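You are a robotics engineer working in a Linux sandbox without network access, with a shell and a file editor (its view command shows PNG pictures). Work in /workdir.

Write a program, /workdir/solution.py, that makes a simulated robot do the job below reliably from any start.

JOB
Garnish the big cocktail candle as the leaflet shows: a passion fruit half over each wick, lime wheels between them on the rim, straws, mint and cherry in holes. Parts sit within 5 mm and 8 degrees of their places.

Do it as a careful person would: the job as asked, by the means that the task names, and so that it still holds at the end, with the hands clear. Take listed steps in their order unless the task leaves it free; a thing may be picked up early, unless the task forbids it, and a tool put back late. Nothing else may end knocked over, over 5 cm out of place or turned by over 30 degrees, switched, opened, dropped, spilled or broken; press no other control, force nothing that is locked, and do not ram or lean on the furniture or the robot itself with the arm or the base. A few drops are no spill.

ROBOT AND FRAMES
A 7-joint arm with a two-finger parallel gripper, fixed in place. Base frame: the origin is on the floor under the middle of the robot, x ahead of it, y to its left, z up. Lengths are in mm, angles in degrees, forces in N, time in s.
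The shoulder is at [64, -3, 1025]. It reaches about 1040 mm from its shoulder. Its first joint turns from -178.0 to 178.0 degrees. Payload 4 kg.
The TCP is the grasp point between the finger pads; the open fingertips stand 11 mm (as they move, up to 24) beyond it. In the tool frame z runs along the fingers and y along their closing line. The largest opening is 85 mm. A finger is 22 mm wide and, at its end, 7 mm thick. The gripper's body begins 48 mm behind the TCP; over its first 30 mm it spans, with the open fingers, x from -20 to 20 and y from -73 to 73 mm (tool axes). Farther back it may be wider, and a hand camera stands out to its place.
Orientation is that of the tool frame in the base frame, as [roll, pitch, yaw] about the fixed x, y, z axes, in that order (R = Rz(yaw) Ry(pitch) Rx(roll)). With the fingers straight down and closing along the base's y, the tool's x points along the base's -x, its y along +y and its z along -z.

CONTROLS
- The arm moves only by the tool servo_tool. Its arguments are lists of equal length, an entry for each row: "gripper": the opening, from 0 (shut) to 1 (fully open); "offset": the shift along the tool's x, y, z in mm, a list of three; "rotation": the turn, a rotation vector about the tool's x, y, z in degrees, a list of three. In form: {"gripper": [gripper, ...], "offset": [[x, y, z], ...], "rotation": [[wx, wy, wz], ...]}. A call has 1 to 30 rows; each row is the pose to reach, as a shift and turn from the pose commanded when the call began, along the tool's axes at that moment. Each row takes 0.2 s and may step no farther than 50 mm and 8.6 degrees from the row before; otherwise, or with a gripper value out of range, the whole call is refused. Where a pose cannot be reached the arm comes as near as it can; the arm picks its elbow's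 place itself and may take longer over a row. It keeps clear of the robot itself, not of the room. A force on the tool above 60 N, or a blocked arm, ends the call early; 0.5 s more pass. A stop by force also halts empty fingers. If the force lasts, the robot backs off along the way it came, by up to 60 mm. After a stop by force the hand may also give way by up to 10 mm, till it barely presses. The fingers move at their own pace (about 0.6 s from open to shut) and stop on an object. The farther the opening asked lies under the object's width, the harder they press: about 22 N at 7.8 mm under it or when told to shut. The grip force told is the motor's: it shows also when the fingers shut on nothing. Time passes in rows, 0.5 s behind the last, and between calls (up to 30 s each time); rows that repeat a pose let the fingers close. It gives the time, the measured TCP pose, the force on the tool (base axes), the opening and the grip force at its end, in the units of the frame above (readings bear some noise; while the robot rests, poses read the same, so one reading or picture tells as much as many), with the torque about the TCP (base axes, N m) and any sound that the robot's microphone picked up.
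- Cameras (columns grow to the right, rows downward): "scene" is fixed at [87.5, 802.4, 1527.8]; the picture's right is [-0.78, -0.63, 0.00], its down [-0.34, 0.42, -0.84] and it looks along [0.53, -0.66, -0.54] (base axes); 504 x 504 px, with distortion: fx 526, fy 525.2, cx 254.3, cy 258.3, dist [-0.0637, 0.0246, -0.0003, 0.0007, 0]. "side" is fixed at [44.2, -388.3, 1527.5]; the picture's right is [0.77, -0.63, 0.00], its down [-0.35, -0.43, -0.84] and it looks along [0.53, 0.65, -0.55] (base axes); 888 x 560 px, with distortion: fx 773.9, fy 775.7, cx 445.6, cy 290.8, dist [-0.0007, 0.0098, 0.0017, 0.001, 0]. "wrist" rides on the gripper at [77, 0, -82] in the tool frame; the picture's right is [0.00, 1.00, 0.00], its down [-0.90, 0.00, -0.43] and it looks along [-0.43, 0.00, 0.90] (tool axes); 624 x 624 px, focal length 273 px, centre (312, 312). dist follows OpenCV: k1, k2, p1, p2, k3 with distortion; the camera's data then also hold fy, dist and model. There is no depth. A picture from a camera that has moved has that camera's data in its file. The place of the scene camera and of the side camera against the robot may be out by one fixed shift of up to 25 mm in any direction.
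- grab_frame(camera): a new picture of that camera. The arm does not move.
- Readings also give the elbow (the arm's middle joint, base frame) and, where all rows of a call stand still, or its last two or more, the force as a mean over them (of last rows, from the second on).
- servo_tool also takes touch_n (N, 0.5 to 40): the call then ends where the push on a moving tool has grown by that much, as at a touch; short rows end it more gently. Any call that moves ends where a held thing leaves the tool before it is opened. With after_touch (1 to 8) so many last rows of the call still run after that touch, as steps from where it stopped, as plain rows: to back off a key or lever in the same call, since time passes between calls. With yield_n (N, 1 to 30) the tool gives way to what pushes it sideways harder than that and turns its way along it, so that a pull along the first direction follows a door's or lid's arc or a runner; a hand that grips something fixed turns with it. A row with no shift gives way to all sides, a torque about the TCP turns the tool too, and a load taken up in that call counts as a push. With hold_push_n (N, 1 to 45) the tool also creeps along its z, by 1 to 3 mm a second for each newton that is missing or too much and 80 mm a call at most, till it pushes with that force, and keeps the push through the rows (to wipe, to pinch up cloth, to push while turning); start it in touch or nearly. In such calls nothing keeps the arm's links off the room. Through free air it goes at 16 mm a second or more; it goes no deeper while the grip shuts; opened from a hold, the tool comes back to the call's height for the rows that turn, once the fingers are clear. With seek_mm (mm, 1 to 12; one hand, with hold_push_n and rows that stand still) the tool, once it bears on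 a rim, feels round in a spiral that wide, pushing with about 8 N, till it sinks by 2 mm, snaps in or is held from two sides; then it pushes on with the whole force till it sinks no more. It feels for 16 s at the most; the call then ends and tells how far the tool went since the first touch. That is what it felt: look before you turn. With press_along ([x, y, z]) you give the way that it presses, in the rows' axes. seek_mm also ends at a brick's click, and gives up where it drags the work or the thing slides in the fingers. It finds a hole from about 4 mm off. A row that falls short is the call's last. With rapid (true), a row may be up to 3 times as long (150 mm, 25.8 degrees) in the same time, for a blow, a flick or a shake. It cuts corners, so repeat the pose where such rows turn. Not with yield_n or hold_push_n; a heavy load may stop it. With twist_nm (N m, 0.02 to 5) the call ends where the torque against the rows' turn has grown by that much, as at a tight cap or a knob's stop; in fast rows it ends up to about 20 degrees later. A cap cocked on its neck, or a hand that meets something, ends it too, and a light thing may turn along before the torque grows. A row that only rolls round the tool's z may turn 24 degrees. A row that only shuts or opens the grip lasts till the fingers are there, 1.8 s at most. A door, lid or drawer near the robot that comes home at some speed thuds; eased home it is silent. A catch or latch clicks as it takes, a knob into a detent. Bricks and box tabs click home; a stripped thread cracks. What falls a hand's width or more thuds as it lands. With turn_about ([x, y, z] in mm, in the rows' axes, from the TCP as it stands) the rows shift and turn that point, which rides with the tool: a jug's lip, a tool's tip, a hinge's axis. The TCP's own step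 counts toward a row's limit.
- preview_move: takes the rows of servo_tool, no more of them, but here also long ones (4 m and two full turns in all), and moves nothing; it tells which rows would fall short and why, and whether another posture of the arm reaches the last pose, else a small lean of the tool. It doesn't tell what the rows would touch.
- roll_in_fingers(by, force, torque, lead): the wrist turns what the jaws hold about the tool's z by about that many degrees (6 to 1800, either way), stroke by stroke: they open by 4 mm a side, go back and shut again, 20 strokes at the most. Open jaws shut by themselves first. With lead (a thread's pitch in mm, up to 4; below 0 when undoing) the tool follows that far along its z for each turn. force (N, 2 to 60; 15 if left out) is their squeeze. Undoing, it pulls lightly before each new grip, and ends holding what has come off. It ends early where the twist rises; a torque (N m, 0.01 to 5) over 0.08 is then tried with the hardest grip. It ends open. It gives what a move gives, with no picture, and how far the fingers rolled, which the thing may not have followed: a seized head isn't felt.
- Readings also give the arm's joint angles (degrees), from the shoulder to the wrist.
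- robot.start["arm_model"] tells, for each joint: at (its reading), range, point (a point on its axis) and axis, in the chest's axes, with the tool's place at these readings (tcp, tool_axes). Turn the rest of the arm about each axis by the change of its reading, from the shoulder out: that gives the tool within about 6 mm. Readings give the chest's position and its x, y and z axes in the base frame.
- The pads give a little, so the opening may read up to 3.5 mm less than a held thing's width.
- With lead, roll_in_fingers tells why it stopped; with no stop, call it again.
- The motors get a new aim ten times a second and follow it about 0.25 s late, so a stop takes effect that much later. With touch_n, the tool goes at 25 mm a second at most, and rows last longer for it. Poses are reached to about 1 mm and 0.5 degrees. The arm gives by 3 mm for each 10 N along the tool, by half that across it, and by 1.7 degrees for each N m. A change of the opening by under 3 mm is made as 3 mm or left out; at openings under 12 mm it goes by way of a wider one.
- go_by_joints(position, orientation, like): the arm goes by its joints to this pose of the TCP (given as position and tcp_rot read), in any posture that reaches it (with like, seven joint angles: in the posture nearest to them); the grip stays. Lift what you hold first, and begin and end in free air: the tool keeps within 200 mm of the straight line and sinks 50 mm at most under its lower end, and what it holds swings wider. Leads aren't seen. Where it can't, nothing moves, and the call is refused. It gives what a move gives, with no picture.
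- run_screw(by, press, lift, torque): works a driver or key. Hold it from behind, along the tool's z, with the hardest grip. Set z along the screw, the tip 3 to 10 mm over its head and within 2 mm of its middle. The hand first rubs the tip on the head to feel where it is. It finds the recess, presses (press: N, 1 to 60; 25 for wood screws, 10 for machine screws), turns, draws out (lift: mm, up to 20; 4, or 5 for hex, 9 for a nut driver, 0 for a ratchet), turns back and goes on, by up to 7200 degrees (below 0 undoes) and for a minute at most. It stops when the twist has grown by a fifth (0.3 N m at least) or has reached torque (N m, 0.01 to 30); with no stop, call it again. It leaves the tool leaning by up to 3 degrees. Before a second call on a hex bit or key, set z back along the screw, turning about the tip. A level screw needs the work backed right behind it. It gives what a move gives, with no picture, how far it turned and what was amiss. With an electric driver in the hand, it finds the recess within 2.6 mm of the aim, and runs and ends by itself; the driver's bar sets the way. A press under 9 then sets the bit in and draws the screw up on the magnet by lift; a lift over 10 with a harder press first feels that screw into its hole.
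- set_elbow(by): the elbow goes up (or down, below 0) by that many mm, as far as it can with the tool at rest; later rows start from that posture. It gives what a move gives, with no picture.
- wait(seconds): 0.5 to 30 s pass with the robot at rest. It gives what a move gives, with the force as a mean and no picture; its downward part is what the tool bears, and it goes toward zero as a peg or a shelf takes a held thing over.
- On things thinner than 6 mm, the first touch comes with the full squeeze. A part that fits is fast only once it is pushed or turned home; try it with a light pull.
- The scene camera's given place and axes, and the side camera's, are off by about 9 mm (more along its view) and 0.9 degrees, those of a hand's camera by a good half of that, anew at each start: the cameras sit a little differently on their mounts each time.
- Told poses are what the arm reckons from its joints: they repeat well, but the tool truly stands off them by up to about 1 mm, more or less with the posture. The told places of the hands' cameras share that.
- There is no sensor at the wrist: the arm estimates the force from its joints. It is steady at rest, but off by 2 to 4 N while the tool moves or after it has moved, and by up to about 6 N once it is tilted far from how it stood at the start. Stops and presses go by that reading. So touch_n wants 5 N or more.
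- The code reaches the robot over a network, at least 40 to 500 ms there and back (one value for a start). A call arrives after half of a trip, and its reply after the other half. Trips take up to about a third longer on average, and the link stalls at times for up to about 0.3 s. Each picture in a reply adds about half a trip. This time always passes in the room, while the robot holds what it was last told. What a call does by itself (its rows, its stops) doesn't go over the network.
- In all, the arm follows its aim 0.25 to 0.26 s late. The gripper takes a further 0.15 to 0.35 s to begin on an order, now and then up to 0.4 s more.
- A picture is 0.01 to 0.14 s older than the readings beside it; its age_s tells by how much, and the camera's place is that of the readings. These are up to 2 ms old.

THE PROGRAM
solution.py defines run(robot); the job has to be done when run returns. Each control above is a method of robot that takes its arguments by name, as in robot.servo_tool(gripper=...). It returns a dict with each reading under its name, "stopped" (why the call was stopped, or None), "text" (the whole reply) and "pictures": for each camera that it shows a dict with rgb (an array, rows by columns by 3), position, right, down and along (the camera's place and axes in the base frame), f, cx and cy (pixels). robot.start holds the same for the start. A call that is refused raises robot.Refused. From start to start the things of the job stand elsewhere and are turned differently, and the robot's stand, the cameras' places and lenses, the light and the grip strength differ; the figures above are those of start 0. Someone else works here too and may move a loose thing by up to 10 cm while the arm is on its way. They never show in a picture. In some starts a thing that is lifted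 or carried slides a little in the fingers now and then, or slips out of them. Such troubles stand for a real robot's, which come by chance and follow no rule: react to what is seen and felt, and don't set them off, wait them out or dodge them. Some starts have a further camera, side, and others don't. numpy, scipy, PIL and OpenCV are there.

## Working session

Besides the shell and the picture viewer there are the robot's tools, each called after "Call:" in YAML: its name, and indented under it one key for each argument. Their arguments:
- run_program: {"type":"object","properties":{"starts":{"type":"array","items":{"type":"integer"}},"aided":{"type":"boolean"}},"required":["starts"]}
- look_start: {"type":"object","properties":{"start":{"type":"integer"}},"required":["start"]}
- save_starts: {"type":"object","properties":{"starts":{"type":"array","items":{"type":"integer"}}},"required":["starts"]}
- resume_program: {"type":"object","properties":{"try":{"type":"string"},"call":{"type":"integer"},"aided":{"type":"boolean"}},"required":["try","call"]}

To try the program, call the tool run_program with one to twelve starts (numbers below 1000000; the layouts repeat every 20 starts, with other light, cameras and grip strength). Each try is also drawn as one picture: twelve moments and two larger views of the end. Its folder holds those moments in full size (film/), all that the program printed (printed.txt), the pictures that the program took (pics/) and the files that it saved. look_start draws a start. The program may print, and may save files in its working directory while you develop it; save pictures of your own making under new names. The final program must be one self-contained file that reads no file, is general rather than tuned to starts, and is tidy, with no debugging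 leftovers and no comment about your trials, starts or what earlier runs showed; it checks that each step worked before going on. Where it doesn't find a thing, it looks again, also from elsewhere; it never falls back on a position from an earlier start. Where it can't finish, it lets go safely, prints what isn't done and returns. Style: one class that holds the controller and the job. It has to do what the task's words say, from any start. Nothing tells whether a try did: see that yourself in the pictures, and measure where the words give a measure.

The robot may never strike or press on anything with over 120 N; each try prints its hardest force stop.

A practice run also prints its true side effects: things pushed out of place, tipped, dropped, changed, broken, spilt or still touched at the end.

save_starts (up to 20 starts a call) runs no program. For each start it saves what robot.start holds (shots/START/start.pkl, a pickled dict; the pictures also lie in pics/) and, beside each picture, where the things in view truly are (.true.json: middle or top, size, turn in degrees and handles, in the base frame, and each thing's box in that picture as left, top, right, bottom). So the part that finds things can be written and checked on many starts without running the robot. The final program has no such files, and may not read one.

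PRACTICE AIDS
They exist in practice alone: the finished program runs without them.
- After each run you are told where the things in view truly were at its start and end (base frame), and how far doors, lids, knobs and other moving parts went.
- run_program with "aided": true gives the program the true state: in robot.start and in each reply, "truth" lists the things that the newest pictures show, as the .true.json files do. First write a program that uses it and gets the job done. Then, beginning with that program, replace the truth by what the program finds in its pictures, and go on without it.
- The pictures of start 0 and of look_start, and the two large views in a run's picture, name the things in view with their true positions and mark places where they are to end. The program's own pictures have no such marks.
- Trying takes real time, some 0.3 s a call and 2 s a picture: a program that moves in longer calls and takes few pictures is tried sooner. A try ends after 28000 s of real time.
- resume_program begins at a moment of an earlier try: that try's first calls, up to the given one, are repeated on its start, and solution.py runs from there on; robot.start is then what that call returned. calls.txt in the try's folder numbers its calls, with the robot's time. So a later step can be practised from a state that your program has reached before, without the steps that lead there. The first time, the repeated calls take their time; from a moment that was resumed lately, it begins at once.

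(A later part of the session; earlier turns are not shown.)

```bash
cd /workdir/dev; sed -n 1,330p p1_vision.py
```

```text
"""Garnish the big cocktail candle in the leaflet's order.

Everything is measured with the hand camera: 3D models of the candle and the parts are found by
colour and then fitted to the picture's edges, on the bench, in the fingers and once in place.
Lengths are in mm and angles in degrees; a pose is a 4 x 4 matrix in the base frame.
"""
import itertools
from functools import partial

import cv2
import numpy as np
from scipy.ndimage import gaussian_filter1d
from scipy.optimize import least_squares
from scipy.spatial.transform import Rotation

X, Y, Z = np.eye(3)


class Record:
    """A bundle of named values."""

    def __init__(self, **values):
        vars(self).update(values)

    def but(self, **values):
        return Record(**{**vars(self), **values})


# ---------------------------------------------------------------- geometry

def pose(rotation=np.eye(3), origin=(0, 0, 0)):
    result = np.eye(4)
    result[:3, :3], result[:3, 3] = rotation, origin
    return result


def turn(vector):
    return Rotation.from_rotvec(vector, degrees=True).as_matrix()


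def turn_of(rotation):
    return Rotation.from_matrix(rotation).as_rotvec(degrees=True)


def swing(start, end):
    """The smallest rotation that takes one direction to another."""
    return Rotation.align_vectors([end], [start])[0].as_matrix()


def put(frame, points):
    return np.asarray(points, float) @ frame[:3, :3].T + frame[:3, 3]


def level_of(frame, points):
    """The height of the lowest of these points."""
    return put(frame, points)[:, 2].min()


def shifted(frame, shift):
    return pose(frame[:3, :3], frame[:3, 3] + shift)


def radial(degrees):
    angle = np.radians(degrees)
    return np.stack([np.cos(angle), np.sin(angle), 0 * angle], -1)


def circle(radius, height=0.0, count=24):
    return radius * radial(np.arange(count) * 360 / count) + height * Z


def angle_between(a, b):
    return np.degrees(np.arctan2(np.linalg.norm(np.cross(a, b)), np.dot(a, b)))


def bearing(direction):
    return np.degrees(np.arctan2(direction[1], direction[0]))


def ramp(value, low, high):
    return np.clip((value - low) / (high - low), 0, 1)


def hand(yaw, lean=0.0):
    """Tool axes, fingers down. The camera looks toward the bearing `yaw`; `lean` raises its view."""
    return turn(yaw * Z) @ np.diag([-1.0, 1.0, -1.0]) @ turn(-lean * Y)


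def spins(angles):
    return [turn(angle * Z) for angle in angles]


def tumbles(step, least=0, most=180):
    """Rotations, about `step` degrees apart, that tilt the z axis every way by `least` to `most` degrees."""
    tilts = np.degrees(np.arccos(np.linspace(1, -1, int(4 * np.pi / np.radians(step) ** 2))))
    return [turn(137.5 * k * Z) @ turn(tilt * Y) for k, tilt in enumerate(tilts) if least <= tilt <= most]


# ---------------------------------------------------------------- the robot

SHOULDER = np.array([60.0, 0.0, 1025.0])
UPPER_ARM, FOREARM, HAND_LENGTH = 420.0, 314.0, 309.5
EASY_REACH, EASY_BEND, EASY_SWIVEL, EASY_TWIST = (280.0, 712.0), (25.0, 111.0), 95.0, 145.0
CAMERA_MOUNT = pose(Rotation.from_euler("xyz", [-25.47, 0, 90], degrees=True).as_matrix(), [77, 0, -81.6])
FULL_GAP = 85.0


def fingertip(gap):
    """How far the fingertips stand beyond the TCP."""
    return np.sqrt(57 ** 2 - (gap / 2 - 6) ** 2) - 32.8


def gripper_boxes(gap):
    """Low and high corners, in the tool frame, of boxes round the fingers and the hand."""
    inner, tip = gap / 2, fingertip(gap)
    finger = np.array([[[-11, inner, tip - 38], [11, inner + 7.5, tip]],
                       [[-11, inner + 5, tip - 38], [11, inner + 16, tip - 11]],
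                       [[-19, inner + 1, -48], [19, 42 + 0.37 * gap, tip - 38]]])
    body = np.array([[[-22, -73, -78], [22, 73, -48]],
                     [[-48, -48, -300], [48, 48, -78]],
                     [[-62, -30, -150], [100, 30, -78]],
                     [[0, -48, -185], [92, 48, -135]]])
    return np.concatenate([finger, np.sort(finger * [1, -1, 1], axis=1), body])


def gripper_corners(gap):
    return gripper_boxes(gap)[:, np.indices((2, 2, 2)).reshape(3, -1).T, [0, 1, 2]].reshape(-1, 3)


def clearance(tool, gap, points):
    """The distance from the hand to the nearest of these points."""
    local = put(np.linalg.inv(tool), points)
    local = local[np.hypot(local[:, 0], local[:, 1]) < 125]
    boxes = gripper_boxes(gap)[:, None]
    outside = np.maximum(boxes[..., 0, :] - local, local - boxes[..., 1, :]).clip(0)
    return np.linalg.norm(outside, axis=2).min(initial=20)


def posture(tool):
    """With the elbow up: the wrist's distance from the shoulder, and the angles of its three joints."""
    arm = put(tool, -HAND_LENGTH * Z) - SHOULDER
    length, side = np.linalg.norm(arm), radial(bearing(arm) + 90)
    dip = np.degrees(np.arccos(np.clip((FOREARM ** 2 + length ** 2 - UPPER_ARM ** 2) / (2 * FOREARM * length), -1, 1)))
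    forearm = turn(dip * side) @ arm / length
    wrist = np.array([np.cross(side, forearm), side, forearm]) @ tool[:3, :3]
    return Record(length=length, swivel=bearing(wrist[:, 2]), bend=angle_between(wrist[:, 2], Z),
                  twist=bearing(wrist[2] * [1, 1, 0]))


def strain(tool):
    """Above zero where the arm would have to stretch or fold, or the wrist to bend, too far for this pose."""
    arm = posture(tool)
    return max(arm.length - EASY_REACH[1], EASY_REACH[0] - arm.length, 4 * (arm.bend - EASY_BEND[1]),
               EASY_BEND[0] - arm.bend, abs(arm.swivel) - EASY_SWIVEL)


def poses_between(start, end, step):
    """Poses on the straight way, `step` mm and 8 degrees apart at most, that roll the way the wrist allows."""
    shift, lean = (end - start)[:3, 3], turn_of(swing(start[:3, 2], end[:3, 2]))
    roll = turn_of(start[:3, :3].T @ turn(-lean) @ end[:3, :3])[2]
    roll += 360 * round((posture(start).twist - posture(end).twist - roll) / 360)
    count = int(max(np.linalg.norm(shift) / step, np.linalg.norm([*lean, roll]) / 8)) + 1
    return [pose(turn(share * lean) @ start[:3, :3] @ turn(share * roll * Z), start[:3, 3] + share * shift)
            for share in np.arange(1, count + 1) / count]


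def leanings(tool, pivot):
    """This pose, leaned about the pivot ever farther toward the robot, which brings the wrist nearer."""
    for lean in range(0, 46, 3):
        rotation = turn(lean * radial(bearing(tool[:3, 3] - SHOULDER) - 90))
        yield pose(rotation, pivot - rotation @ pivot) @ tool


# ---------------------------------------------------------------- the things
# A shape has convex `solids` (corners, edge tone), painted `lines` (points, direction out of the
# tone, surface normal, edge tone) and `probes` (points, tone, share of them that should show it).

WAX_HEIGHT = 78.0                      # of the wax's top over the bench
RIM_RADIUS, RIM_HEIGHT = 77.5, 25.0    # heights on the candle count from the wax's top
WICK_RADIUS, WICK_HEIGHT = 36.0, 34.0
HOLE_RADIUS, HOLE_DEPTH, CHAMFER = 40.0, 28.0, 1.25
STRIPE_PITCH, STRIPE_WIDTH = 110 / 6, 7.7


def ring_line(radius, height, slope, tone, outward=1):
    """A circle on a surface that slopes by so many degrees; the tone lies inside it if `outward` is 1."""
    spokes = circle(1, count=int(24 + 3 * radius))
    cos, sin = radial(slope)[:2]
    return radius * spokes + height * Z, outward * (cos * spokes - sin * Z), sin * spokes + cos * Z, tone


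def lathe(*profile):
    return np.vstack([circle(radius, height, 32) for radius, height in profile])


def rod(low, high, count):
    return np.linspace(low, high, count)[:, None] * Z


def fruit_shape():
    bowl = lathe((9.5, 0), (15, 3.5), (18.5, 8), (20.3, 13), (21, 18.5), (20.9, 20.7))
    return Record(solids=[(bowl, "any")], centre=14 * Z,
                  lines=[ring_line(20.9, 19.0, 80, "pith"), ring_line(16.25, 21, 0, "any"),
                         ring_line(15.5, 19.7, -60, "any"), ring_line(2.5, 18.5, 0, "dark")],
                  probes=[(circle(18.2, 21, 16), "white", 1.0), (circle(8, 19, 12), "orange", 0.5)])


def lime_shape(rind="green"):
    disc = np.vstack([circle(24, side, 64) for side in (-3.5, 3.5)])[:, [0, 2, 1]]
    inside = np.vstack([22 * radial(np.linspace(-60, 240, 14)) + side * Z for side in (-2.5, 2.5)])
    return Record(solids=[(disc, rind)], centre=0 * Z, lines=[],
                  probes=[(inside[:, [0, 2, 1]], "green", 1.0)])


def mint_shape():
    solids = [(lathe((1.6, 0), (1.6, 65)), "green"),
              (lathe((1.5, 65), (5.6, 69), (5.6, 86), (3, 90)), "green")]
    inside = []
    for offset, root, wide, tip in ((0, (3, 77), (12.2, 81.4), (19, 84.6)), (60, (2, 83), (7.4, 89.6), (13.7, 96.9))):
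        leaf = np.array([[root[0], 3.5, root[1]], [root[0], -3.5, root[1]], [wide[0], 5.6, wide[1]],
                         [wide[0], -5.6, wide[1]], [tip[0], 0, tip[1]]])
        for k in range(3):
            corners = leaf @ turn((offset + 120 * k) * Z).T
            solids.append((np.vstack([corners - 0.5 * Z, corners + 0.5 * Z]), "green"))
            inside.append(0.75 * corners[2:] + 0.25 * corners.mean(0))
    return Record(solids=solids, centre=84.6 * Z, lines=[],
                  probes=[(np.vstack(inside + [rod(70, 88, 4)]), "green", 1.0)])


def cherry_shape(stick="tan"):
    ball = lathe(*(10.2 * radial(np.linspace(-85, 85, 18))[:, :2])) + 69.5 * Z
    inside = 8.5 * np.vstack([circle(1, 0, 8), circle(0.7, 0.7, 6), circle(0.7, -0.7, 6)]) + 69.5 * Z
    return Record(solids=[(lathe((1.6, 0), (1.6, 60)), stick), (ball, "red")], centre=69.5 * Z, lines=[],
                  probes=[(inside, "red", 1.0)])


def straw_shape():
    lines = []
    for side in (-1, 1):
        angles = np.arange(-360, 7 * 360, 15.0)
        heights = angles / 360 * STRIPE_PITCH + side * STRIPE_WIDTH / 2
        angles, heights = angles[abs(heights - 55) < 53], heights[abs(heights - 55) < 53]
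        normals = radial(-angles)
        along = 4 * radial(-angles - 90) + STRIPE_PITCH / (2 * np.pi) * Z
        across = np.cross(normals, along / np.linalg.norm(along, axis=1, keepdims=True))
        lines.append((4 * normals + heights[:, None] * Z, across * np.sign(across[:, 2:]) * side, normals, "pink"))
    return Record(solids=[(lathe((3.92, 0), (3.92, 110)), "any")], centre=95 * Z, lines=lines,
                  probes=[(rod(low, low + 2 * STRIPE_PITCH, 18), "rosy", 0.5) for low in (28, 52, 73)])


def fallen(shape, centre, core, rotations, probes):
    """How a fallen part looks: turned by any of the rotations about a centre, with its first tone within `core` of that."""
    return shape.but(centre=centre * Z, core=core, rotations=rotations, probes=probes)


WAX = Record(centre=0 * Z, probes=[(np.vstack([circle(r, 0, r // 3) for r in (25, 45, 60, 70)]), "yellow", 1.0),
                                   (circle(100), "plain", 1.0)])
BOWL = Record(solids=[(lathe((60, -42), (78, -20), (80, -2)), "any")])
CANDLE_CLOUD = np.vstack([circle(r, h, 96) for r, h in ((76, RIM_HEIGHT), (80, RIM_HEIGHT), (80, 12), (80, 0), (80, -12),
                                                        (79, -24), (66, -40), (55, -74))]
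                         + [WICK_RADIUS * radial(angle) + rod(4, WICK_HEIGHT, 6) for angle in (60, 180, 300)]
                         + [circle(r, 0, r) for r in range(5, 80, 10)])


def candle_shape(holes, parts):
    """The candle's wax with these places' holes open and with those parts (shape, pose) on it."""
    probes = []
    for place in holes:
        probes.append((place.mouth + circle(place.bore - 1.2, 0, 6), "hole", 1.0))
        probes.append((place.mouth + circle(place.bore + 2.2, 0, 6), "clear", 0.8))
    for shape, frame in parts:
        points, name, share = shape.probes[0]
        probes.append((put(frame, points), name, 0.7 * share))
    return Record(centre=0 * Z, probes=probes)


# The leaflet's origin is the right end of its foot; its y runs along the foot and it leans back toward x.
LEAFLET_WIDTH, LEAFLET_RISE = 420.0, np.array([135.0, 0.0, 265.0])
LEAFLET_CLOUD = np.vstack([np.linspace(0, LEAFLET_RISE, 21) + y * Y for y in np.linspace(0, LEAFLET_WIDTH, 29)])
LEAFLET = Record(centre=0 * Z, probes=[(np.linspace(10 * Y, 250 * Y, 16) + 0.025 * LEAFLET_RISE, "paper", 0.9),
                                       (np.linspace(10 * Y, 250 * Y, 16) - 6 * X, "wood", 0.8),
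                                       (np.linspace(0.03, 0.4, 8)[:, None] * LEAFLET_RISE + 6 * Y, "paper", 0.9),
                                       (np.linspace(-10 * Y, -80 * Y, 8) + 0.025 * LEAFLET_RISE, "wood", 0.9)])


def slab(points, margin, height):
    """Points on a level board that reaches this far beyond the given ones."""
    middle, size, yaw = cv2.minAreaRect(np.float32([point[:2] for point in points]))
    ticks = [np.linspace(-side / 2 - margin, side / 2 + margin, int((side + 2 * margin) / 10) + 2) for side in size]
    return put(pose(turn(yaw * Z), [*middle, height]), np.stack(np.meshgrid(*ticks, 0), -1).reshape(-1, 3))


def cloud_of(shape):
    """Points all over the shape's surface."""
    points = []
    for corners, _ in shape.solids:
        low, high = corners[:, 2].min(), corners[:, 2].max()
        points.append(corners[::1 + len(corners) // 100])
        points += [corners[corners[:, 2] == low][::4] + rise * Z for rise in np.arange(5, high - low, 5) if high - low > 50]
    return np.vstack(points)


# ---------------------------------------------------------------- pictures
# A view has the colours `rgb`, the poses `camera` and `tool`, the fingers' `gap` and the lens.

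SIZE_SLACK = 1.2   # percent
SHARED_TONES = {"any": 0.0, "tan": 0.4, "red": 0.7}   # may also lie outside an edge, and count this much there


def median(image, size):
    return cv2.medianBlur(image.clip(1, 255).astype(np.uint8), size)


def tone(view, name):
    """A map of the picture that is high where it shows this tone."""
    if name not in view.maps:
        r, g, b = cv2.split(cv2.GaussianBlur(view.rgb, (0, 0), 0.7) + 6)
        view.maps[name] = {
            "any": lambda: np.ones_like(r),
            "green": lambda: ramp(g / r, 1.02, 1.15) * ramp(g / b, 1.04, 1.15),
            "red": lambda: ramp(r / g, 1.6, 2.2) * ramp(r / b, 1.4, 1.8),
            "tan": lambda: ramp(r / g, 1.15, 1.25) * ramp(r / g, 2.0, 1.7) * ramp(b / g, 0.35, 0.5) * ramp(b / g, 0.95, 0.85),
            "pink": lambda: ramp(r / g, 1.3, 1.7) * ramp(b / g, 0.9, 1.05),
            "rosy": lambda: ramp((r - 2 * g + b) / r, 0.08, 0.2) * ramp(b / g, 0.85, 0.95),
            "purple": lambda: ramp(b / g, 1.15, 1.35) * ramp(r / g, 1.1, 1.25) * ramp(r / b, 1.35, 1.15),
            "thin": lambda: (ramp(cv2.blur(abs(g / median(g, 11) - 1), (3, 3)), 0.02, 0.12)
                             * (1 - cv2.dilate(tone(view, "red"), np.ones((7, 7), np.uint8)))),
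            "lime": lambda: ramp(g / r, 0.99, 1.08) * ramp(g / b, 1.02, 1.1),
            "no lime": lambda: 1 - tone(view, "lime"),
            "orange": lambda: ramp(b / r, 0.5, 0.35),
```

```bash
cd /workdir/dev; sed -n 330,600p p1_vision.py; cat p3_debug.py
```

```text
            "orange": lambda: ramp(b / r, 0.5, 0.35),
            "pulp": lambda: tone(view, "orange") * ramp(cv2.blur(tone(view, "white"), (45, 45)), 0.04, 0.12),
            "yellow": lambda: ramp((g - b) / (abs(r - b) + 1), 0.55, 0.66) * ramp(b / g, 0.82, 0.7) * ramp(r / g, 0.95, 1.05),
            "plain": lambda: 1 - tone(view, "yellow"),
            "white": lambda: ramp(b / r, 0.7, 0.84) * ramp(g, 50, 80),
            "paper": lambda: ramp(b / r, 0.8, 0.88),
            "wood": lambda: 1 - tone(view, "paper"),
            "light": lambda: np.log(view.rgb[..., :2].mean(2) + 10),
            "pith": lambda: 2 * np.log(g),
            "dark": lambda: -4 * np.log(r + g / 2),
            "hole": lambda: ramp(r / median(r, 41), 0.85, 0.55),
            "clear": lambda: 1 - tone(view, "hole"),
        }[name]().astype(np.float32)
    return view.maps[name]


def project(view, points):
    local = (points - view.camera[:3, 3]) @ view.camera[:3, :3]
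    return view.centre + view.focal * local[..., :2] / np.maximum(local[..., 2:], 1.0)


def back_project(view, pixels, height):
    """Where the rays through these pixels meet a level plane."""
    flat = (np.asarray(pixels, float) - view.centre) / view.focal
    rays = np.concatenate([flat, np.ones_like(flat[..., :1])], -1) @ view.camera[:3, :3].T
    return view.camera[:3, 3] + rays * (height - view.camera[2, 3]) / rays[..., 2:]


def sample(image, pixels):
    flat = pixels.reshape(-1, 2).astype(np.float32)
    padded = np.resize(flat, (len(flat) // 1024 + 1, 1024, 2))
    values = cv2.remap(image, padded, None, cv2.INTER_LINEAR)
    return values.reshape((-1,) + image.shape[2:])[:len(flat)].reshape(pixels.shape[:-1] + image.shape[2:])


def hull(view, corners):
    """A convex solid's outline: its corners' indices, their pixels and the sides' outward normals."""
    pixels = project(view, corners)
    order = cv2.convexHull(pixels.astype(np.float32), returnPoints=False)[:, 0]
    pixels = pixels[order]
    sides = np.roll(pixels, -1, 0) - pixels
    lengths = np.linalg.norm(sides, axis=1) + 1e-9
    return Record(order=order, pixels=pixels, lengths=lengths, normals=sides[:, ::-1] * [1, -1] / lengths[:, None])


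def covers(outline, pixels, margin):
    return (pixels @ outline.normals.T - (outline.pixels * outline.normals).sum(1)).max(1) < margin


def in_sight(view, points, others=(), floor=0.0):
    """Which points the camera sees over the level `floor`, past the gripper and the `others` (shape, pose)."""
    pixels = project(view, points)
    seen = np.all((pixels > 8) & (pixels < np.array(view.rgb.shape[1::-1]) - 9), axis=1) & (points[:, 2] > floor)
    to_tool = np.linalg.inv(view.tool)
    eye = put(to_tool, view.camera[:3, 3])
    rays = put(to_tool, points) - eye + 1e-9
    for box in gripper_boxes(view.gap)[:7] + np.array([[-0.7, -0.5, 0], [0.7, 0.5, 0.7]]):
        cuts = np.sort((box[:, None] - eye) / rays, axis=0)
        seen &= cuts[0].max(1) > np.minimum(cuts[1].min(1), 1)
    depths = np.linalg.norm(rays, axis=1)
    for shape, frame in others:
        for corners, _ in shape.solids:
            corners = put(frame, corners)
            behind = (depths > np.linalg.norm(corners.mean(0) - view.camera[:3, 3])) & (points[:, 2] < corners[:, 2].max())
            seen &= ~(behind & covers(hull(view, corners), pixels, 2.0))
    return seen


def model_edges(shape, frame, view, others, floor):
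    """Points of the shape that should lie on edges in this view, their normals there and their tones."""
    points, normals, tones = [], [], []
    outlines = [hull(view, put(frame, corners)) for corners, _ in shape.solids]
    for (corners, name), outline in zip(shape.solids, outlines):
        ends = np.cumsum(outline.lengths)
        count = int(np.clip(ends[-1] / 1.5, 8, 400))
        run = (np.arange(count) + 0.5) * ends[-1] / count
        side = np.searchsorted(ends, run)
        first, second = corners[outline.order][side], corners[np.roll(outline.order, -1)][side]
        found = second + (first - second) * ((ends[side] - run) / outline.lengths[side])[:, None]
        free = np.ones(count, bool)
        for other in outlines:
            if other is not outline:
                free &= ~covers(other, project(view, put(frame, found)), 1.5)
        points.append(found[free])
        normals.append(outline.normals[side][free])
        tones += [name] * free.sum()
    eye = put(np.linalg.inv(frame), view.camera[:3, 3])
    for found, across, facing, name in shape.lines:
        front = ((eye - found) * facing).sum(1) > 0.3 * np.linalg.norm(eye - found, axis=1)
        found, across, facing = found[front], across[front], facing[front]
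        here, ahead, out = (project(view, put(frame, found + step)) for step in (0, np.cross(facing, across), across))
        normal = (ahead - here)[:, ::-1] * [1, -1]
        normal *= (np.sign((normal * (out - here)).sum(1)) / np.linalg.norm(normal, axis=1))[:, None]
        points.append(found)
        normals.append(normal)
        tones += [name] * len(found)
    points, normals = np.vstack(points + [np.zeros((0, 3))]), np.vstack(normals + [np.zeros((0, 2))])
    seen = in_sight(view, put(frame, points), others, floor)
    return points[seen], normals[seen], np.array(tones, str)[seen]


def match_edges(shape, frame, view, reach, others=(), floor=0.0):
    """Look across each model edge, up to `reach` pixels, for the picture's edge of the right tone."""
    points, normals, tones = model_edges(shape, frame, view, others, floor)
    if not len(points):
        return Record(view=view, points=points, normals=normals, tones=tones, goal=np.zeros(0), weight=np.zeros(0))
    pixels = project(view, put(frame, points))
    steps = np.arange(-reach - 2, reach + 2.1, 0.5)
    lines = pixels[:, None] + normals[:, None] * steps[:, None]
    sideways = normals[:, None, ::-1] * [0.7, -0.7]
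    colours = sum(sample(view.rgb, lines + k * sideways) for k in (-1, 0, 1)) / 3
    slope = np.linalg.norm(colours[:, 4:] - colours[:, :-4], axis=2)
    below, peak, above = slope[:, 1:-3], slope[:, 2:-2], slope[:, 3:-1]
    gate = np.zeros_like(peak)
    for name in set(tones):
        level = sample(tone(view, name), lines[tones == name])
        gate[tones == name] = level[:, :-8] - SHARED_TONES.get(name, 1) * level[:, 8:]
    steps = steps[4:-4]
    merit = gate.clip(0, 1) * ramp(peak, 4, 16) * ((peak >= below) & (peak > above))
    best = np.arange(len(points)), np.argmax(merit * peak ** 0.5 * np.exp(-0.5 * (steps / reach) ** 2), axis=1)
    bend = np.minimum(below[best] - 2 * peak[best] + above[best], -1e-6)
    offset = steps[best[1]] + np.clip(0.25 * (below[best] - above[best]) / bend, -0.25, 0.25)
    return Record(view=view, points=points, normals=normals, tones=tones, weight=merit[best],
                  goal=(pixels * normals).sum(1) + offset)


def misses(match, frame):
    """How far, in pixels, the picture's edges lie outside the model's."""
    return match.goal - (project(match.view, put(frame, match.points)) * match.normals).sum(1)


def fit(shape, guess, views, slack, starts=(0,), others=(), floor=0.0, axes=np.eye(3)):
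    """Fit a pose to the views' edges. `slack` is how far it may shift along and turn about `axes`.

    Each of the `starts` is a first shift and turn, and the best fit from them is kept. Its `score` is
    the share of the visible model edges that lie on edges of the pictures. The size may vary a little,
    so that blur is not taken for a change of distance.
    """
    pivot = put(guess, shape.centre)
    slack = np.append(slack, SIZE_SLACK)

    def moved(change, sized=True):
        rotation = turn(axes @ change[3:6]) * (1 + sized * change[6] / 100)
        return pose(rotation, pivot + axes @ change[:3] - rotation @ pivot) @ guess

    def errors(matches, change):
        frame = moved(change)
        return np.concatenate([misses(match, frame) for match in matches])

    def refined(change, reaches):
        for reach in reaches:
            matches = [match_edges(shape, moved(change), view, reach, others, floor) for view in views]
            weight = np.concatenate([match.weight for match in matches])
            error = errors(matches, change)
            slopes = np.stack([error - errors(matches, change + 0.1 * step) for step in np.eye(7)], 1) * 10 * slack
            for width in (reach, reach / 2, reach / 3):
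                trust = 0.4 * weight / (1 + (error / width) ** 2) ** 2
                normal = slopes.T @ (trust[:, None] * slopes) + np.eye(7)
                change = change + slack * np.linalg.solve(normal, slopes.T @ (trust * error) - change / slack)
                error = errors(matches, change)
        hits = np.sum(ramp(abs(error), 1.5, 0.5) * ramp(weight, 0, 0.4))
        return Record(pose=moved(change, False), change=change, score=hits / max(len(error), 30), edges=len(error),
                      merit=hits - 0.4 * len(error) - 0.7 * np.sum((change / slack) ** 2))

    tries = [refined(np.zeros(7) + start, (4, 3, 2)) for start in starts]
    return refined(max(tries, key=lambda found: found.merit).change, (2, 2))


def variations(**values):
    """All mixes of these shifts (x, y, z) and turns (rx, ry, rz), as starts for a fit."""
    ticks = [values.get(name, [0]) for name in ("x", "y", "z", "rx", "ry", "rz", "size")]
    return np.stack(np.meshgrid(*ticks), -1).reshape(-1, 7)


def grid(middle, reach, step):
    """Points that fill a box; `reach` and `step` have a value for each axis."""
    ticks = [np.arange(-(r // s), r // s + 1) * s for r, s in zip(reach, step)]
    return middle + np.stack(np.meshgrid(*ticks), -1).reshape(-1, 3)


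def vote(shape, views, places, rotations, limit=6, apart=12.0, least=0.0, others=(), floor=0.0):
    """The poses, of all `places` for the shape's centre and all `rotations`, whose colours suit best.

    The views that have a place in sight must agree on it; of several views, two at least must see it.
    A set of probes that fails still counts for `least`. No probe may lie under the level `floor`.
    """
    seen = np.array([in_sight(view, places, others) for view in views])
    enough = seen.sum(0) >= min(2, len(views))
    places, shares = places[enough], seen[:, enough] / seen[:, enough].sum(0)
    best, choice = np.zeros(len(places)), np.zeros(len(places), int)
    extent = np.vstack([points for points, _, _ in shape.probes]) - shape.centre
    for index, rotation in enumerate(rotations):
        score, live = np.ones(len(places)), np.flatnonzero(places[:, 2] + (extent @ rotation[2]).min() > floor)
        for (points, name, part), (view, share) in itertools.product(shape.probes, zip(views, shares)):
            if len(live):
                shown = sample(tone(view, name), project(view, places[live, None] + (points - shape.centre) @ rotation.T))
                shown = np.minimum(shown.mean(1) / part, 0.9 + 0.1 * shown.mean(1))
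                score[live] *= (least + (1 - least) * shown) ** share[live]
                live = live[score[live] > np.maximum(best[live], 0.1)]
        best[live], choice[live] = score[live], index
    found = []
    while len(found) < limit and best.size and best.max() > 0:
        k = best.argmax()
        rotation = rotations[choice[k]]
        found.append(Record(pose=pose(rotation, places[k] - rotation @ shape.centre), score=best[k]))
        best[np.linalg.norm(places - places[k], axis=1) < apart] = 0
    return found


def spots(view, name, height, radius, step):
    """Points at this height that show the tone within `radius`, one for every `step` pixels."""
    size = 2 * int(radius * view.focal / (view.camera[2, 3] - height)) + 1
    near = cv2.dilate(tone(view, name), np.ones((size, size), np.uint8))[::step, ::step]
    points = back_project(view, np.argwhere(near > 0.6)[:, ::-1] * step, height)
    return points[in_sight(view, points) & (np.linalg.norm(points - view.camera[:3, 3], axis=1) < 700)]


def coloured(views, name, blur, places, others):
    """The places round which the tone shows in all views that see them, and in two at least; the best first."""
    shown = np.array([sample(cv2.GaussianBlur(tone(view, name), (0, 0), blur), project(view, places)) for view in views])
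    likely = (shown > 0.25).sum(0) >= 2
    places, shown = places[likely], shown[:, likely]
    seen = np.array([in_sight(view, places, others) for view in views])
    score = np.where(seen, shown, 1).min(0) * (seen.sum(0) >= 2)
    return places[np.argsort(-score)[:np.sum(score > 0.25)]]


def paint_out(view, name, things):
    """Take these things (shape, pose) out of the view's map of a tone."""
    for shape, frame in things:
        for corners, _ in shape.solids:
            outline = hull(view, put(frame, corners)).pixels.round().astype(np.int32)
            cv2.fillConvexPoly(tone(view, name), outline, 0)
            cv2.polylines(tone(view, name), [outline], True, 0, 5)


def slot_turn(frame, views, others):
    """A lime wheel's pose, turned about its axle so that its slot lies where the views show it."""
    options = [frame @ pose(turn(angle * Y)) for angle in range(0, 360, 2)]
    points = np.vstack([put(option, rod(-21, -6, 12)) for option in options])
    gaps = sum(sample(tone(view, "no lime"), project(view, points)) * in_sight(view, points, others) for view in views)
    return options[gaussian_filter1d(gaps.reshape(len(options), -1).mean(1), 3, mode="wrap").argmax()]


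def hole_centre(view, guess, bore, spokes, reach=4.0):
    """The middle of a chamfered hole in the wax, sought along these `spokes` near `guess`; else None."""
    for step in (0.4, 0.1):
        middles = grid(guess, (reach, reach, 0), (step, step, 1))
        merit = 0
        for radius, depth, most, weight in ((bore, CHAMFER, 0.4, 1), (bore + CHAMFER, 0, 0.15, 2)):
            inside, outside = (sample(tone(view, "light"), project(view, middles[:, None] + r * spokes - depth * Z))
                               for r in (radius - 0.3, radius + 0.3))
            merit = merit + weight * (outside - inside).clip(-0.02, most).mean(1)
        guess, reach = middles[merit.argmax()], 0.6
    return guess if merit.max() > 0.25 else None


# ---- development wrapper
import pickle as _pk, time as _time, traceback as _tb
np.set_printoptions(precision=1, suppress=True, linewidth=200)
_log = open("log.txt", "w"); _print = print
def print(*a):
    _print(*a, file=_log, flush=True)
    if str(a[0]).startswith(("Stopped", "A part", "Not done", "The candle", "Traceback", "time")): _print(*a)
_N = {"passion fruit half": ("pass", 10.5), "lime wheel": ("lime", 0), "mint sprig": ("mint", 48.5), "cherry pick": ("cher", 40), "straw": ("stri", 55)}
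class _Spy:
    def __init__(s, r): s.r = r; s.start = r.start; s.Refused = r.Refused; s.truth = r.start.get("truth"); s.n = 0; s.seen = {}
    def __getattr__(s, k):
        f = getattr(s.r, k)
        def g(**kw):
            o = f(**kw); s.n += 1
            if k == "grab_frame": s.truth = o.get("truth")
            if o.get("stopped"): print("   stop[%d] t=%.0f" % (s.n, o["time"]), o["stopped"], np.array(o["position"]), np.array(o["wrist_force"]), o["finger_gap"])
            return o
        return g
def _err(self, kind, frame, axes=np.eye(3)):
    T = [t for t in (self.robot.truth or []) if t["name"].startswith(_N[kind.name][0])]
    mid = put(frame, _N[kind.name][1] * Z)
    if not T: return "at %s tilt %.1f" % (mid, angle_between(frame[:3, 2], Z))
    t = min(T, key=lambda t: np.linalg.norm(t["centre"] - mid))
    return "err %s tilt %.1f/%s" % ((mid - t["centre"]) @ axes, angle_between(frame[:3, 2], Z), t["tilt"])
def yaw_of(r): return (bearing(r[:3, 1]) - 90) % 360
class _Dev(Garnisher):
    k = 0
    def look(self):
        v = super().look(); self.k += 1; v.k = self.k
        _pk.dump(dict(png=cv2.imencode(".png", v.rgb.clip(0, 255).astype(np.uint8))[1], tool=v.tool, camera=v.camera, gap=v.gap, focal=v.focal, centre=v.centre, truth=self.robot.truth, call=self.robot.n,
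                      candle=self.candle, bench=self.bench, mount=self.mount, leaflet=self.leaflet, held=self.held and (self.held.kind.name, self.held.pose), seated=[([p is q.place for p in PLACES].index(True), q.pose) for q in self.seated], loose=[(p.kind.name, p.pose) for p in self.loose]), open("v%03d.pkl" % self.k, "wb"))
        for t in self.robot.truth or []:
            if "centre" in t and t["name"][:4] in ("big ", "pick", "frui", "garn"):
                old = self.robot.seen.get(t["name"])
                if old and (np.linalg.norm(np.subtract(old[0], t["centre"])) > 1.8 or abs(old[1] - t["yaw"]) > 1.5): print("   MOVED v%d" % self.k, t["name"], old, t["centre"], t["yaw"])
                self.robot.seen[t["name"]] = (t["centre"], t["yaw"])
        return v
    def calibrate(self):
        super().calibrate(); d = np.linalg.inv(CAMERA_MOUNT) @ self.mount
        print("cal v%d" % self.k, d[:3, 3], turn_of(d[:3, :3]), self.candle[:3, 3], "%.1f" % bearing(self.candle[:3, 0]), [(t["centre"], t["yaw"] - 90) for t in self.robot.truth or [] if t["name"].startswith("big")])
    def survey(self, *a, **k):
        t = _time.process_time(); r = super().survey(*a, **k); print("survey v%d %.1fs" % (self.k, _time.process_time() - t), " | ".join("%s %.2f %s" % (p.kind.name[:2], p.score, p.pose[:2, 3].round().astype(int)) for p in self.loose), "leaflet", None if self.leaflet is None else self.leaflet[:2, 3], [np.array(t["centre"][:2]) - [96.5, 210] for t in self.robot.truth or [] if t["name"].startswith("garn")]); return r
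    def fit_loose(self, *a, **k):
        r = super().fit_loose(*a, **k); self.fs = r.score; return r
    def spot(self, kind, near):
        t = _time.process_time(); p = super().spot(kind, near); print("spot v%d %.0fs" % (self.k, _time.process_time() - t), kind.name, p and ("%.2f" % p.score, _err(self, kind, p.pose), put(p.pose, p.look.centre))); return p
    def plan(self, part, place):
        t = _time.process_time(); g = super().plan(part, place)
        if part.look or g.cost > 60: print("plan %.0fs cost %.0f" % (_time.process_time() - t, g.cost), g.place and ("direct" if g.place is place else "rest", g.width, "yaw %.0f lean %.0f" % (yaw_of((part.pose @ g.pose)[:3, :3]), angle_between((part.pose @ g.pose)[:3, 2], -Z)), g.pose[:3, 3]))
        return g
    def examine(self, part, grip):
        r = super().examine(part, grip); g = part.pose @ grip.pose; print("examine v%d c%d t=%.0f" % (self.k, self.robot.n, self.reading["time"]), part.kind.name, "%.2f" % self.fs, _err(self, part.kind, part.pose), "yaw %.0f tilt %.0f" % (yaw_of(g[:3, :3]), angle_between(g[:3, 2], -Z))); return r
    def move(self, target, *a, **k):
        r = super().move(target, *a, **k); e = np.linalg.norm((self.tool - target)[:3, 3])
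        if r and e > 3: print("   SHORT c%d" % self.robot.n, "%.1f" % e, target[:3, 3], "strain %.0f twist %.0f" % (strain(target), posture(target).twist), self.reading["joint angles"])
        return r
    def grip(self, o):
        super().grip(o)
        if o == 0: print("  shut", self.reading["finger_gap"], self.reading["finger_force"], np.array(self.reading["wrist_force"]))
    def take(self, part, grasp):
        r = super().take(part, grasp); a = posture(self.tool); print("  take", r, "%.2f" % self.fs, self.reading["finger_gap"], self.reading["joint angles"], "%.0f %.0f %.0f" % (a.swivel, a.bend, a.twist)); return r
    def measure_held(self, view, *a, **k):
        old = self.held.pose; r = super().measure_held(view, *a, **k); c = self.held.kind.pinch
        print("  held v%d %.2f" % (view.k, self.held.score), _err(self, self.held.kind, view.tool @ self.held.pose, view.tool[:3, :3]), "moved", put(self.held.pose, c) - put(old, c), turn_of(self.held.pose[:3, :3] @ old[:3, :3].T), "z %.1f yaw %.0f lean %.0f gap %.1f" % ((view.tool @ self.held.pose)[2, 3] - self.candle[2, 3], yaw_of(view.tool[:3, :3]), angle_between(view.tool[:3, 2], -Z), view.gap)); return r
    def track_candle(self, view, *a, **k):
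        old = self.candle; r = super().track_candle(view, *a, **k); d = (self.candle - old)[:2, 3]
        if not r or np.linalg.norm(d) > 0.7: print("  track v%d" % view.k, r, d)
        return r
    def sits(self, part, views):
        r = super().sits(part, views); print("  sits v%d" % views[-1].k, r, part.place.kind.name[:2], "%.2f %.1f %.1f" % (part.found.score, part.found.shift, part.found.tilt), _err(self, part.place.kind, self.candle @ part.pose)); return r
def run(robot):
    spy = _Spy(robot); d = _Dev(spy)
    try: d.run()
    except Exception: print(_tb.format_exc())
    print("time", d.reading["time"], "calls", spy.n, "pictures", d.k)
```

```bash
cd /workdir/dev; sed -n 232,306p p2_job.py; cat dl.sh; ls ../; ls ../tries 2>/dev/null | tail -30
```

```text
    # ------------------------------------------------------------ looking

    def look(self):
        picture = self.robot.grab_frame(camera="wrist")["pictures"]["wrist"]
        rgb = np.float32(picture["rgb"])
        self.greys.append(rgb[590:620, 280:340].mean((0, 1)))   # the gripper's body is a neutral grey
        grey = np.mean(self.greys, axis=0)
        self.view = Record(rgb=rgb * np.float32(grey.mean() / grey), maps={}, tool=self.tool, camera=self.tool @ self.mount,
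                           gap=self.reading["finger_gap"], focal=picture["f"],
                           centre=np.array([picture["cx"], picture["cy"]]) - 0.5)
        return self.view

    def look_at(self, point, yaw, lean, distance, aside=0.0, above=0.0):
        """Take a picture that shows the point from this far, so much aside of its middle and above it."""
        axes = hand(yaw, lean)
        stand = pose(axes, point - axes @ put(self.mount, [aside, -above, distance]))
        self.travel(self.raised(self.easiest(leanings(stand, point))))
        return self.look()

    def look_down_at(self, point, yaw=180, height=240):
        """A picture from straight above, with the point well clear of the fingers and of what they hold."""
        return self.look_at(point, yaw, 0, 0.9 * height, above=0.43 * height)

    def holes_in(self, view, candle, others=()):
        """The open holes that this view should show, each with its middle, or None if it isn't near its place."""
        found = []
        for place in self.open_holes():
            guess, spokes = put(candle, place.mouth), circle(1, count=36)
            spokes = spokes[in_sight(view, guess + (place.bore + CHAMFER) * spokes, others)]
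            if len(spokes) >= 22:
                found.append((place, hole_centre(view, guess, place.bore, spokes)))
        return found

    def match_candle(self, view, middle, reach, yaws):
        shape = candle_shape(self.open_holes(), [(part.place.kind.shape, part.pose) for part in self.seated])
        found = vote(shape, [view], grid(middle, reach, (2, 2, 6)), spins(yaws), 1, least=0.25)
        return found[0].pose if found and found[0].score > 0.86 ** len(shape.probes) else None

    def find_candle(self):
        """Search the bench for the candle, then tell its turn from straight above."""
        level = self.bench + WAX_HEIGHT
        for x, y in ((550, 0), (550, 200), (550, -200), (700, 0)):
            view = self.look_down_at(np.array([x, y, level]), height=380)
            for disc in vote(WAX, [view], spots(view, "yellow", level, 30, 4), [np.eye(3)], limit=2, apart=120):
                for yaw in (180, 130) if disc.score > 0.35 else ():
                    view = self.look_down_at(disc.pose[:3, 3], yaw)
                    candle = self.match_candle(view, disc.pose[:3, 3], (30, 30, 12), range(0, 360, 3))
                    if candle is not None:
                        return candle
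        raise Trouble("the candle was not found")

    def calibrate(self):
        """Look at the holes from all sides, and solve for the camera's mount and the candle's pose."""
        for _ in range(3):
            self.candle = rough = self.find_candle()
            middle, yaw = np.append(rough[:2, 3], self.bench + WAX_HEIGHT), bearing(rough[:3, 0])
            sightings = []
            for stand in ((180, -20, 200, -75), (180, -20, 200, 75), (90, -5, 190), (180, 0, 180), (270, -5, 190), (270, -25, 250, 60)):
                view = self.look_at(middle, *stand)
                candle = self.match_candle(view, middle, (22, 22, 12), yaw + np.arange(-6, 7, 2))
                if candle is not None:
                    sightings += [(view, place.mouth, project(view, point))
                                  for place, point in self.holes_in(view, candle) if point is not None]

            def solved(change):
                return (CAMERA_MOUNT @ pose(turn(change[3:6]), change[:3]),
                        pose(turn((yaw + change[9]) * Z), middle + change[6:9]))

            def errors(change):
                mount, candle = solved(change)
                for view, _, _ in sightings:
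                    view.camera = view.tool @ mount
                misfit = [project(view, put(candle, mouth)) - pixel for view, mouth, pixel in sightings]
                return np.append(misfit, 0.2 * change / [6, 6, 8, 1, 1, 1, 30, 30, 10, 5])

# usage: dl.sh run_start first_drop_index
grep -nE "^(DROP|spot|plan|TROUBLE|  take False|survey|   SHORT c[0-9]+ [0-9][0-9]|Trace|  File|   MOVED)" /workdir/runs/$1/log.txt | sed -E "s/passion fruit half/fruit/; s/array//g; s/ +/ /g; s/'//g; s/(take \w+ \S+ \S+).*/\1/; /plan/s/, \(\[.*//" | cut -c1-110 | awk -v k=$2 '/DROP/{n++} n==k'
dev
pics
runs
shots
solution.py
start0
```

```bash
cd /workdir/dev; grep -c DROP ../runs/019_start53/log.txt ../runs/019_start54/log.txt; for k in 1 2 3 4 5; do echo "--53 $k"; sh dl.sh 019_start53 $k | tail -12; done; for k in 1 2 3 4 5; do echo "--54 $k"; sh dl.sh 019_start54 $k | tail -14; done
```

```text
../runs/019_start53/log.txt:1
../runs/019_start54/log.txt:3
--53 1
22:DROP c116 [ 587.5 79.3 1063.5]
26:spot v36 3s fruit (0.24, err [158.6 -28.6 -34.4] tilt 84.3/70, ([736.4, 34.8, 962.4]))
27:spot v40 2s fruit (0.32, err [-5.1 -0.8 -5.2] tilt 173.0/70, ([577.9, 69.1, 991.3]))
28:plan 23s cost 120 None
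29:TROUBLE 2 a fruit has fallen where the hand cant get at it
--53 2
--53 3
--53 4
--53 5
--54 1
21:DROP c115 [ 661.7 391.4 1001.3]
26:spot v36 2s fruit (0.83, err [ 2. -1. 1.8] tilt 2.7/0, ([669.6, 402. , 929.3]))
--54 2
41:DROP c188 [ 488.5 81.2 1078.8]
--54 3
67:DROP c299 [ 563.8 13.7 1139.3]
75:spot v76 4s mint sprig (0.52, err [-2. -1.6 0.2] tilt 73.6/74, ([ 572.2, 75.7, 1002.5]))
76:spot v80 4s mint sprig (0.55, err [-1.8 -1.5 1.2] tilt 74.0/74, ([ 572.3, 75.8, 1003.3]))
77:plan 15s cost 41 (rest, 32, yaw 197 lean 15
81: take False 0.82 38.8
82: MOVED v84 big cocktail candle ([568.0, 77.0, 956.0], -93.0) [570.0, 78.0, 956.0] -93.0
83:spot v87 4s mint sprig (0.54, err [ 0.3 -0.9 -0.8] tilt 81.4/82, ([576.3, 76. , 992.6]))
84:plan 11s cost 120 None
85:TROUBLE 6 a mint sprig has fallen where the hand cant get at it
--54 4
--54 5
```

```bash
cd /workdir/dev; cp p1_vision.py p1_v4.py; cp p2_job.py p2_v4.py; awk 'length>120{print FILENAME":"FNR": "length}' p1_vision.py p2_job.py; python -m pyflakes prog.py 2>&1 | head; cat ed.py; cat an.py
```

```text
p1_vision.py:252: 124
p1_vision.py:259: 121
p1_vision.py:299: 124
p1_vision.py:322: 126
p1_vision.py:332: 126
p1_vision.py:393: 123
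p1_vision.py:525: 122
p1_vision.py:549: 121
p2_job.py:32: 122
p2_job.py:40: 121
p2_job.py:41: 130
p2_job.py:47: 125
p2_job.py:156: 126
p2_job.py:196: 124
p2_job.py:239: 124
p2_job.py:289: 136
p2_job.py:324: 126
p2_job.py:363: 121
p2_job.py:376: 131
p2_job.py:395: 136
p2_job.py:414: 121
p2_job.py:415: 131
p2_job.py:431: 125
p2_job.py:469: 123
p2_job.py:474: 123
p2_job.py:488: 121
p2_job.py:527: 121
p2_job.py:529: 123
p2_job.py:533: 123
p2_job.py:545: 141
p2_job.py:550: 134
p2_job.py:552: 147
p2_job.py:556: 134
p2_job.py:602: 123
p2_job.py:622: 122
p2_job.py:639: 133
p2_job.py:709: 122
python3.13: No module named pyflakes
J, V_ = 'p2_job.py', 'p1_vision.py'
def sub(f, a, b, n=1):
    s = open(f).read()
    assert s.count(a) == n, (a, s.count(a))
    open(f, 'w').write(s.replace(a, b))
def between(f, a, b, new):
    s = open(f).read(); assert s.count(a) == 1, (a, s.count(a)); i = s.index(a); j = s.index(b, i)
    open(f, 'w').write(s[:i] + new + s[j:])
import sys,re,glob,numpy as np
for f in sorted(glob.glob('/workdir/runs/%s*/log.txt'%sys.argv[1])):
    L=open(f).read().splitlines(); print('==',f.split('/')[-2],L[-1]); ns=0
    for l in L:
        show=False
        if l.startswith('survey'): ns+=1; show=ns>1 or l.count('|')!=9
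        elif 'held v' in l:
            m=re.search(r'held v\d+ (\S+) .*moved \[(.*?)\] \[(.*?)\]',l); a=np.array(m.group(2).split(),float); b=np.array(m.group(3).split(),float)
            show=np.linalg.norm(a)>3.5 or np.linalg.norm(b[:2])>4.5 or float(m.group(1))<0.62
        elif 'sits v' in l:
            m=re.search(r'(True|False) \w\w (\S+) (\S+) (\S+)',l); show=m.group(1)=='False' or float(m.group(2))<0.55 or float(m.group(3))>4.2 or float(m.group(4))>6
        elif 'stop[' in l: show='changed by as much' not in l
        elif l.startswith('examine'): show=float(re.search(r' (\d\.\d\d) ',l).group(1))<0.7
        elif l.startswith('  take'): show='False' in l or float(l.split()[2])<0.6
        elif 'track v' in l: show='True' not in l or np.linalg.norm(np.array(re.search(r'\[(.*)\]',l).group(1).split(),float))>2
        elif l.startswith(('  shut','cal v','The candle','time')): show=False
        else: show=True
        if show: print(l[:230])
```

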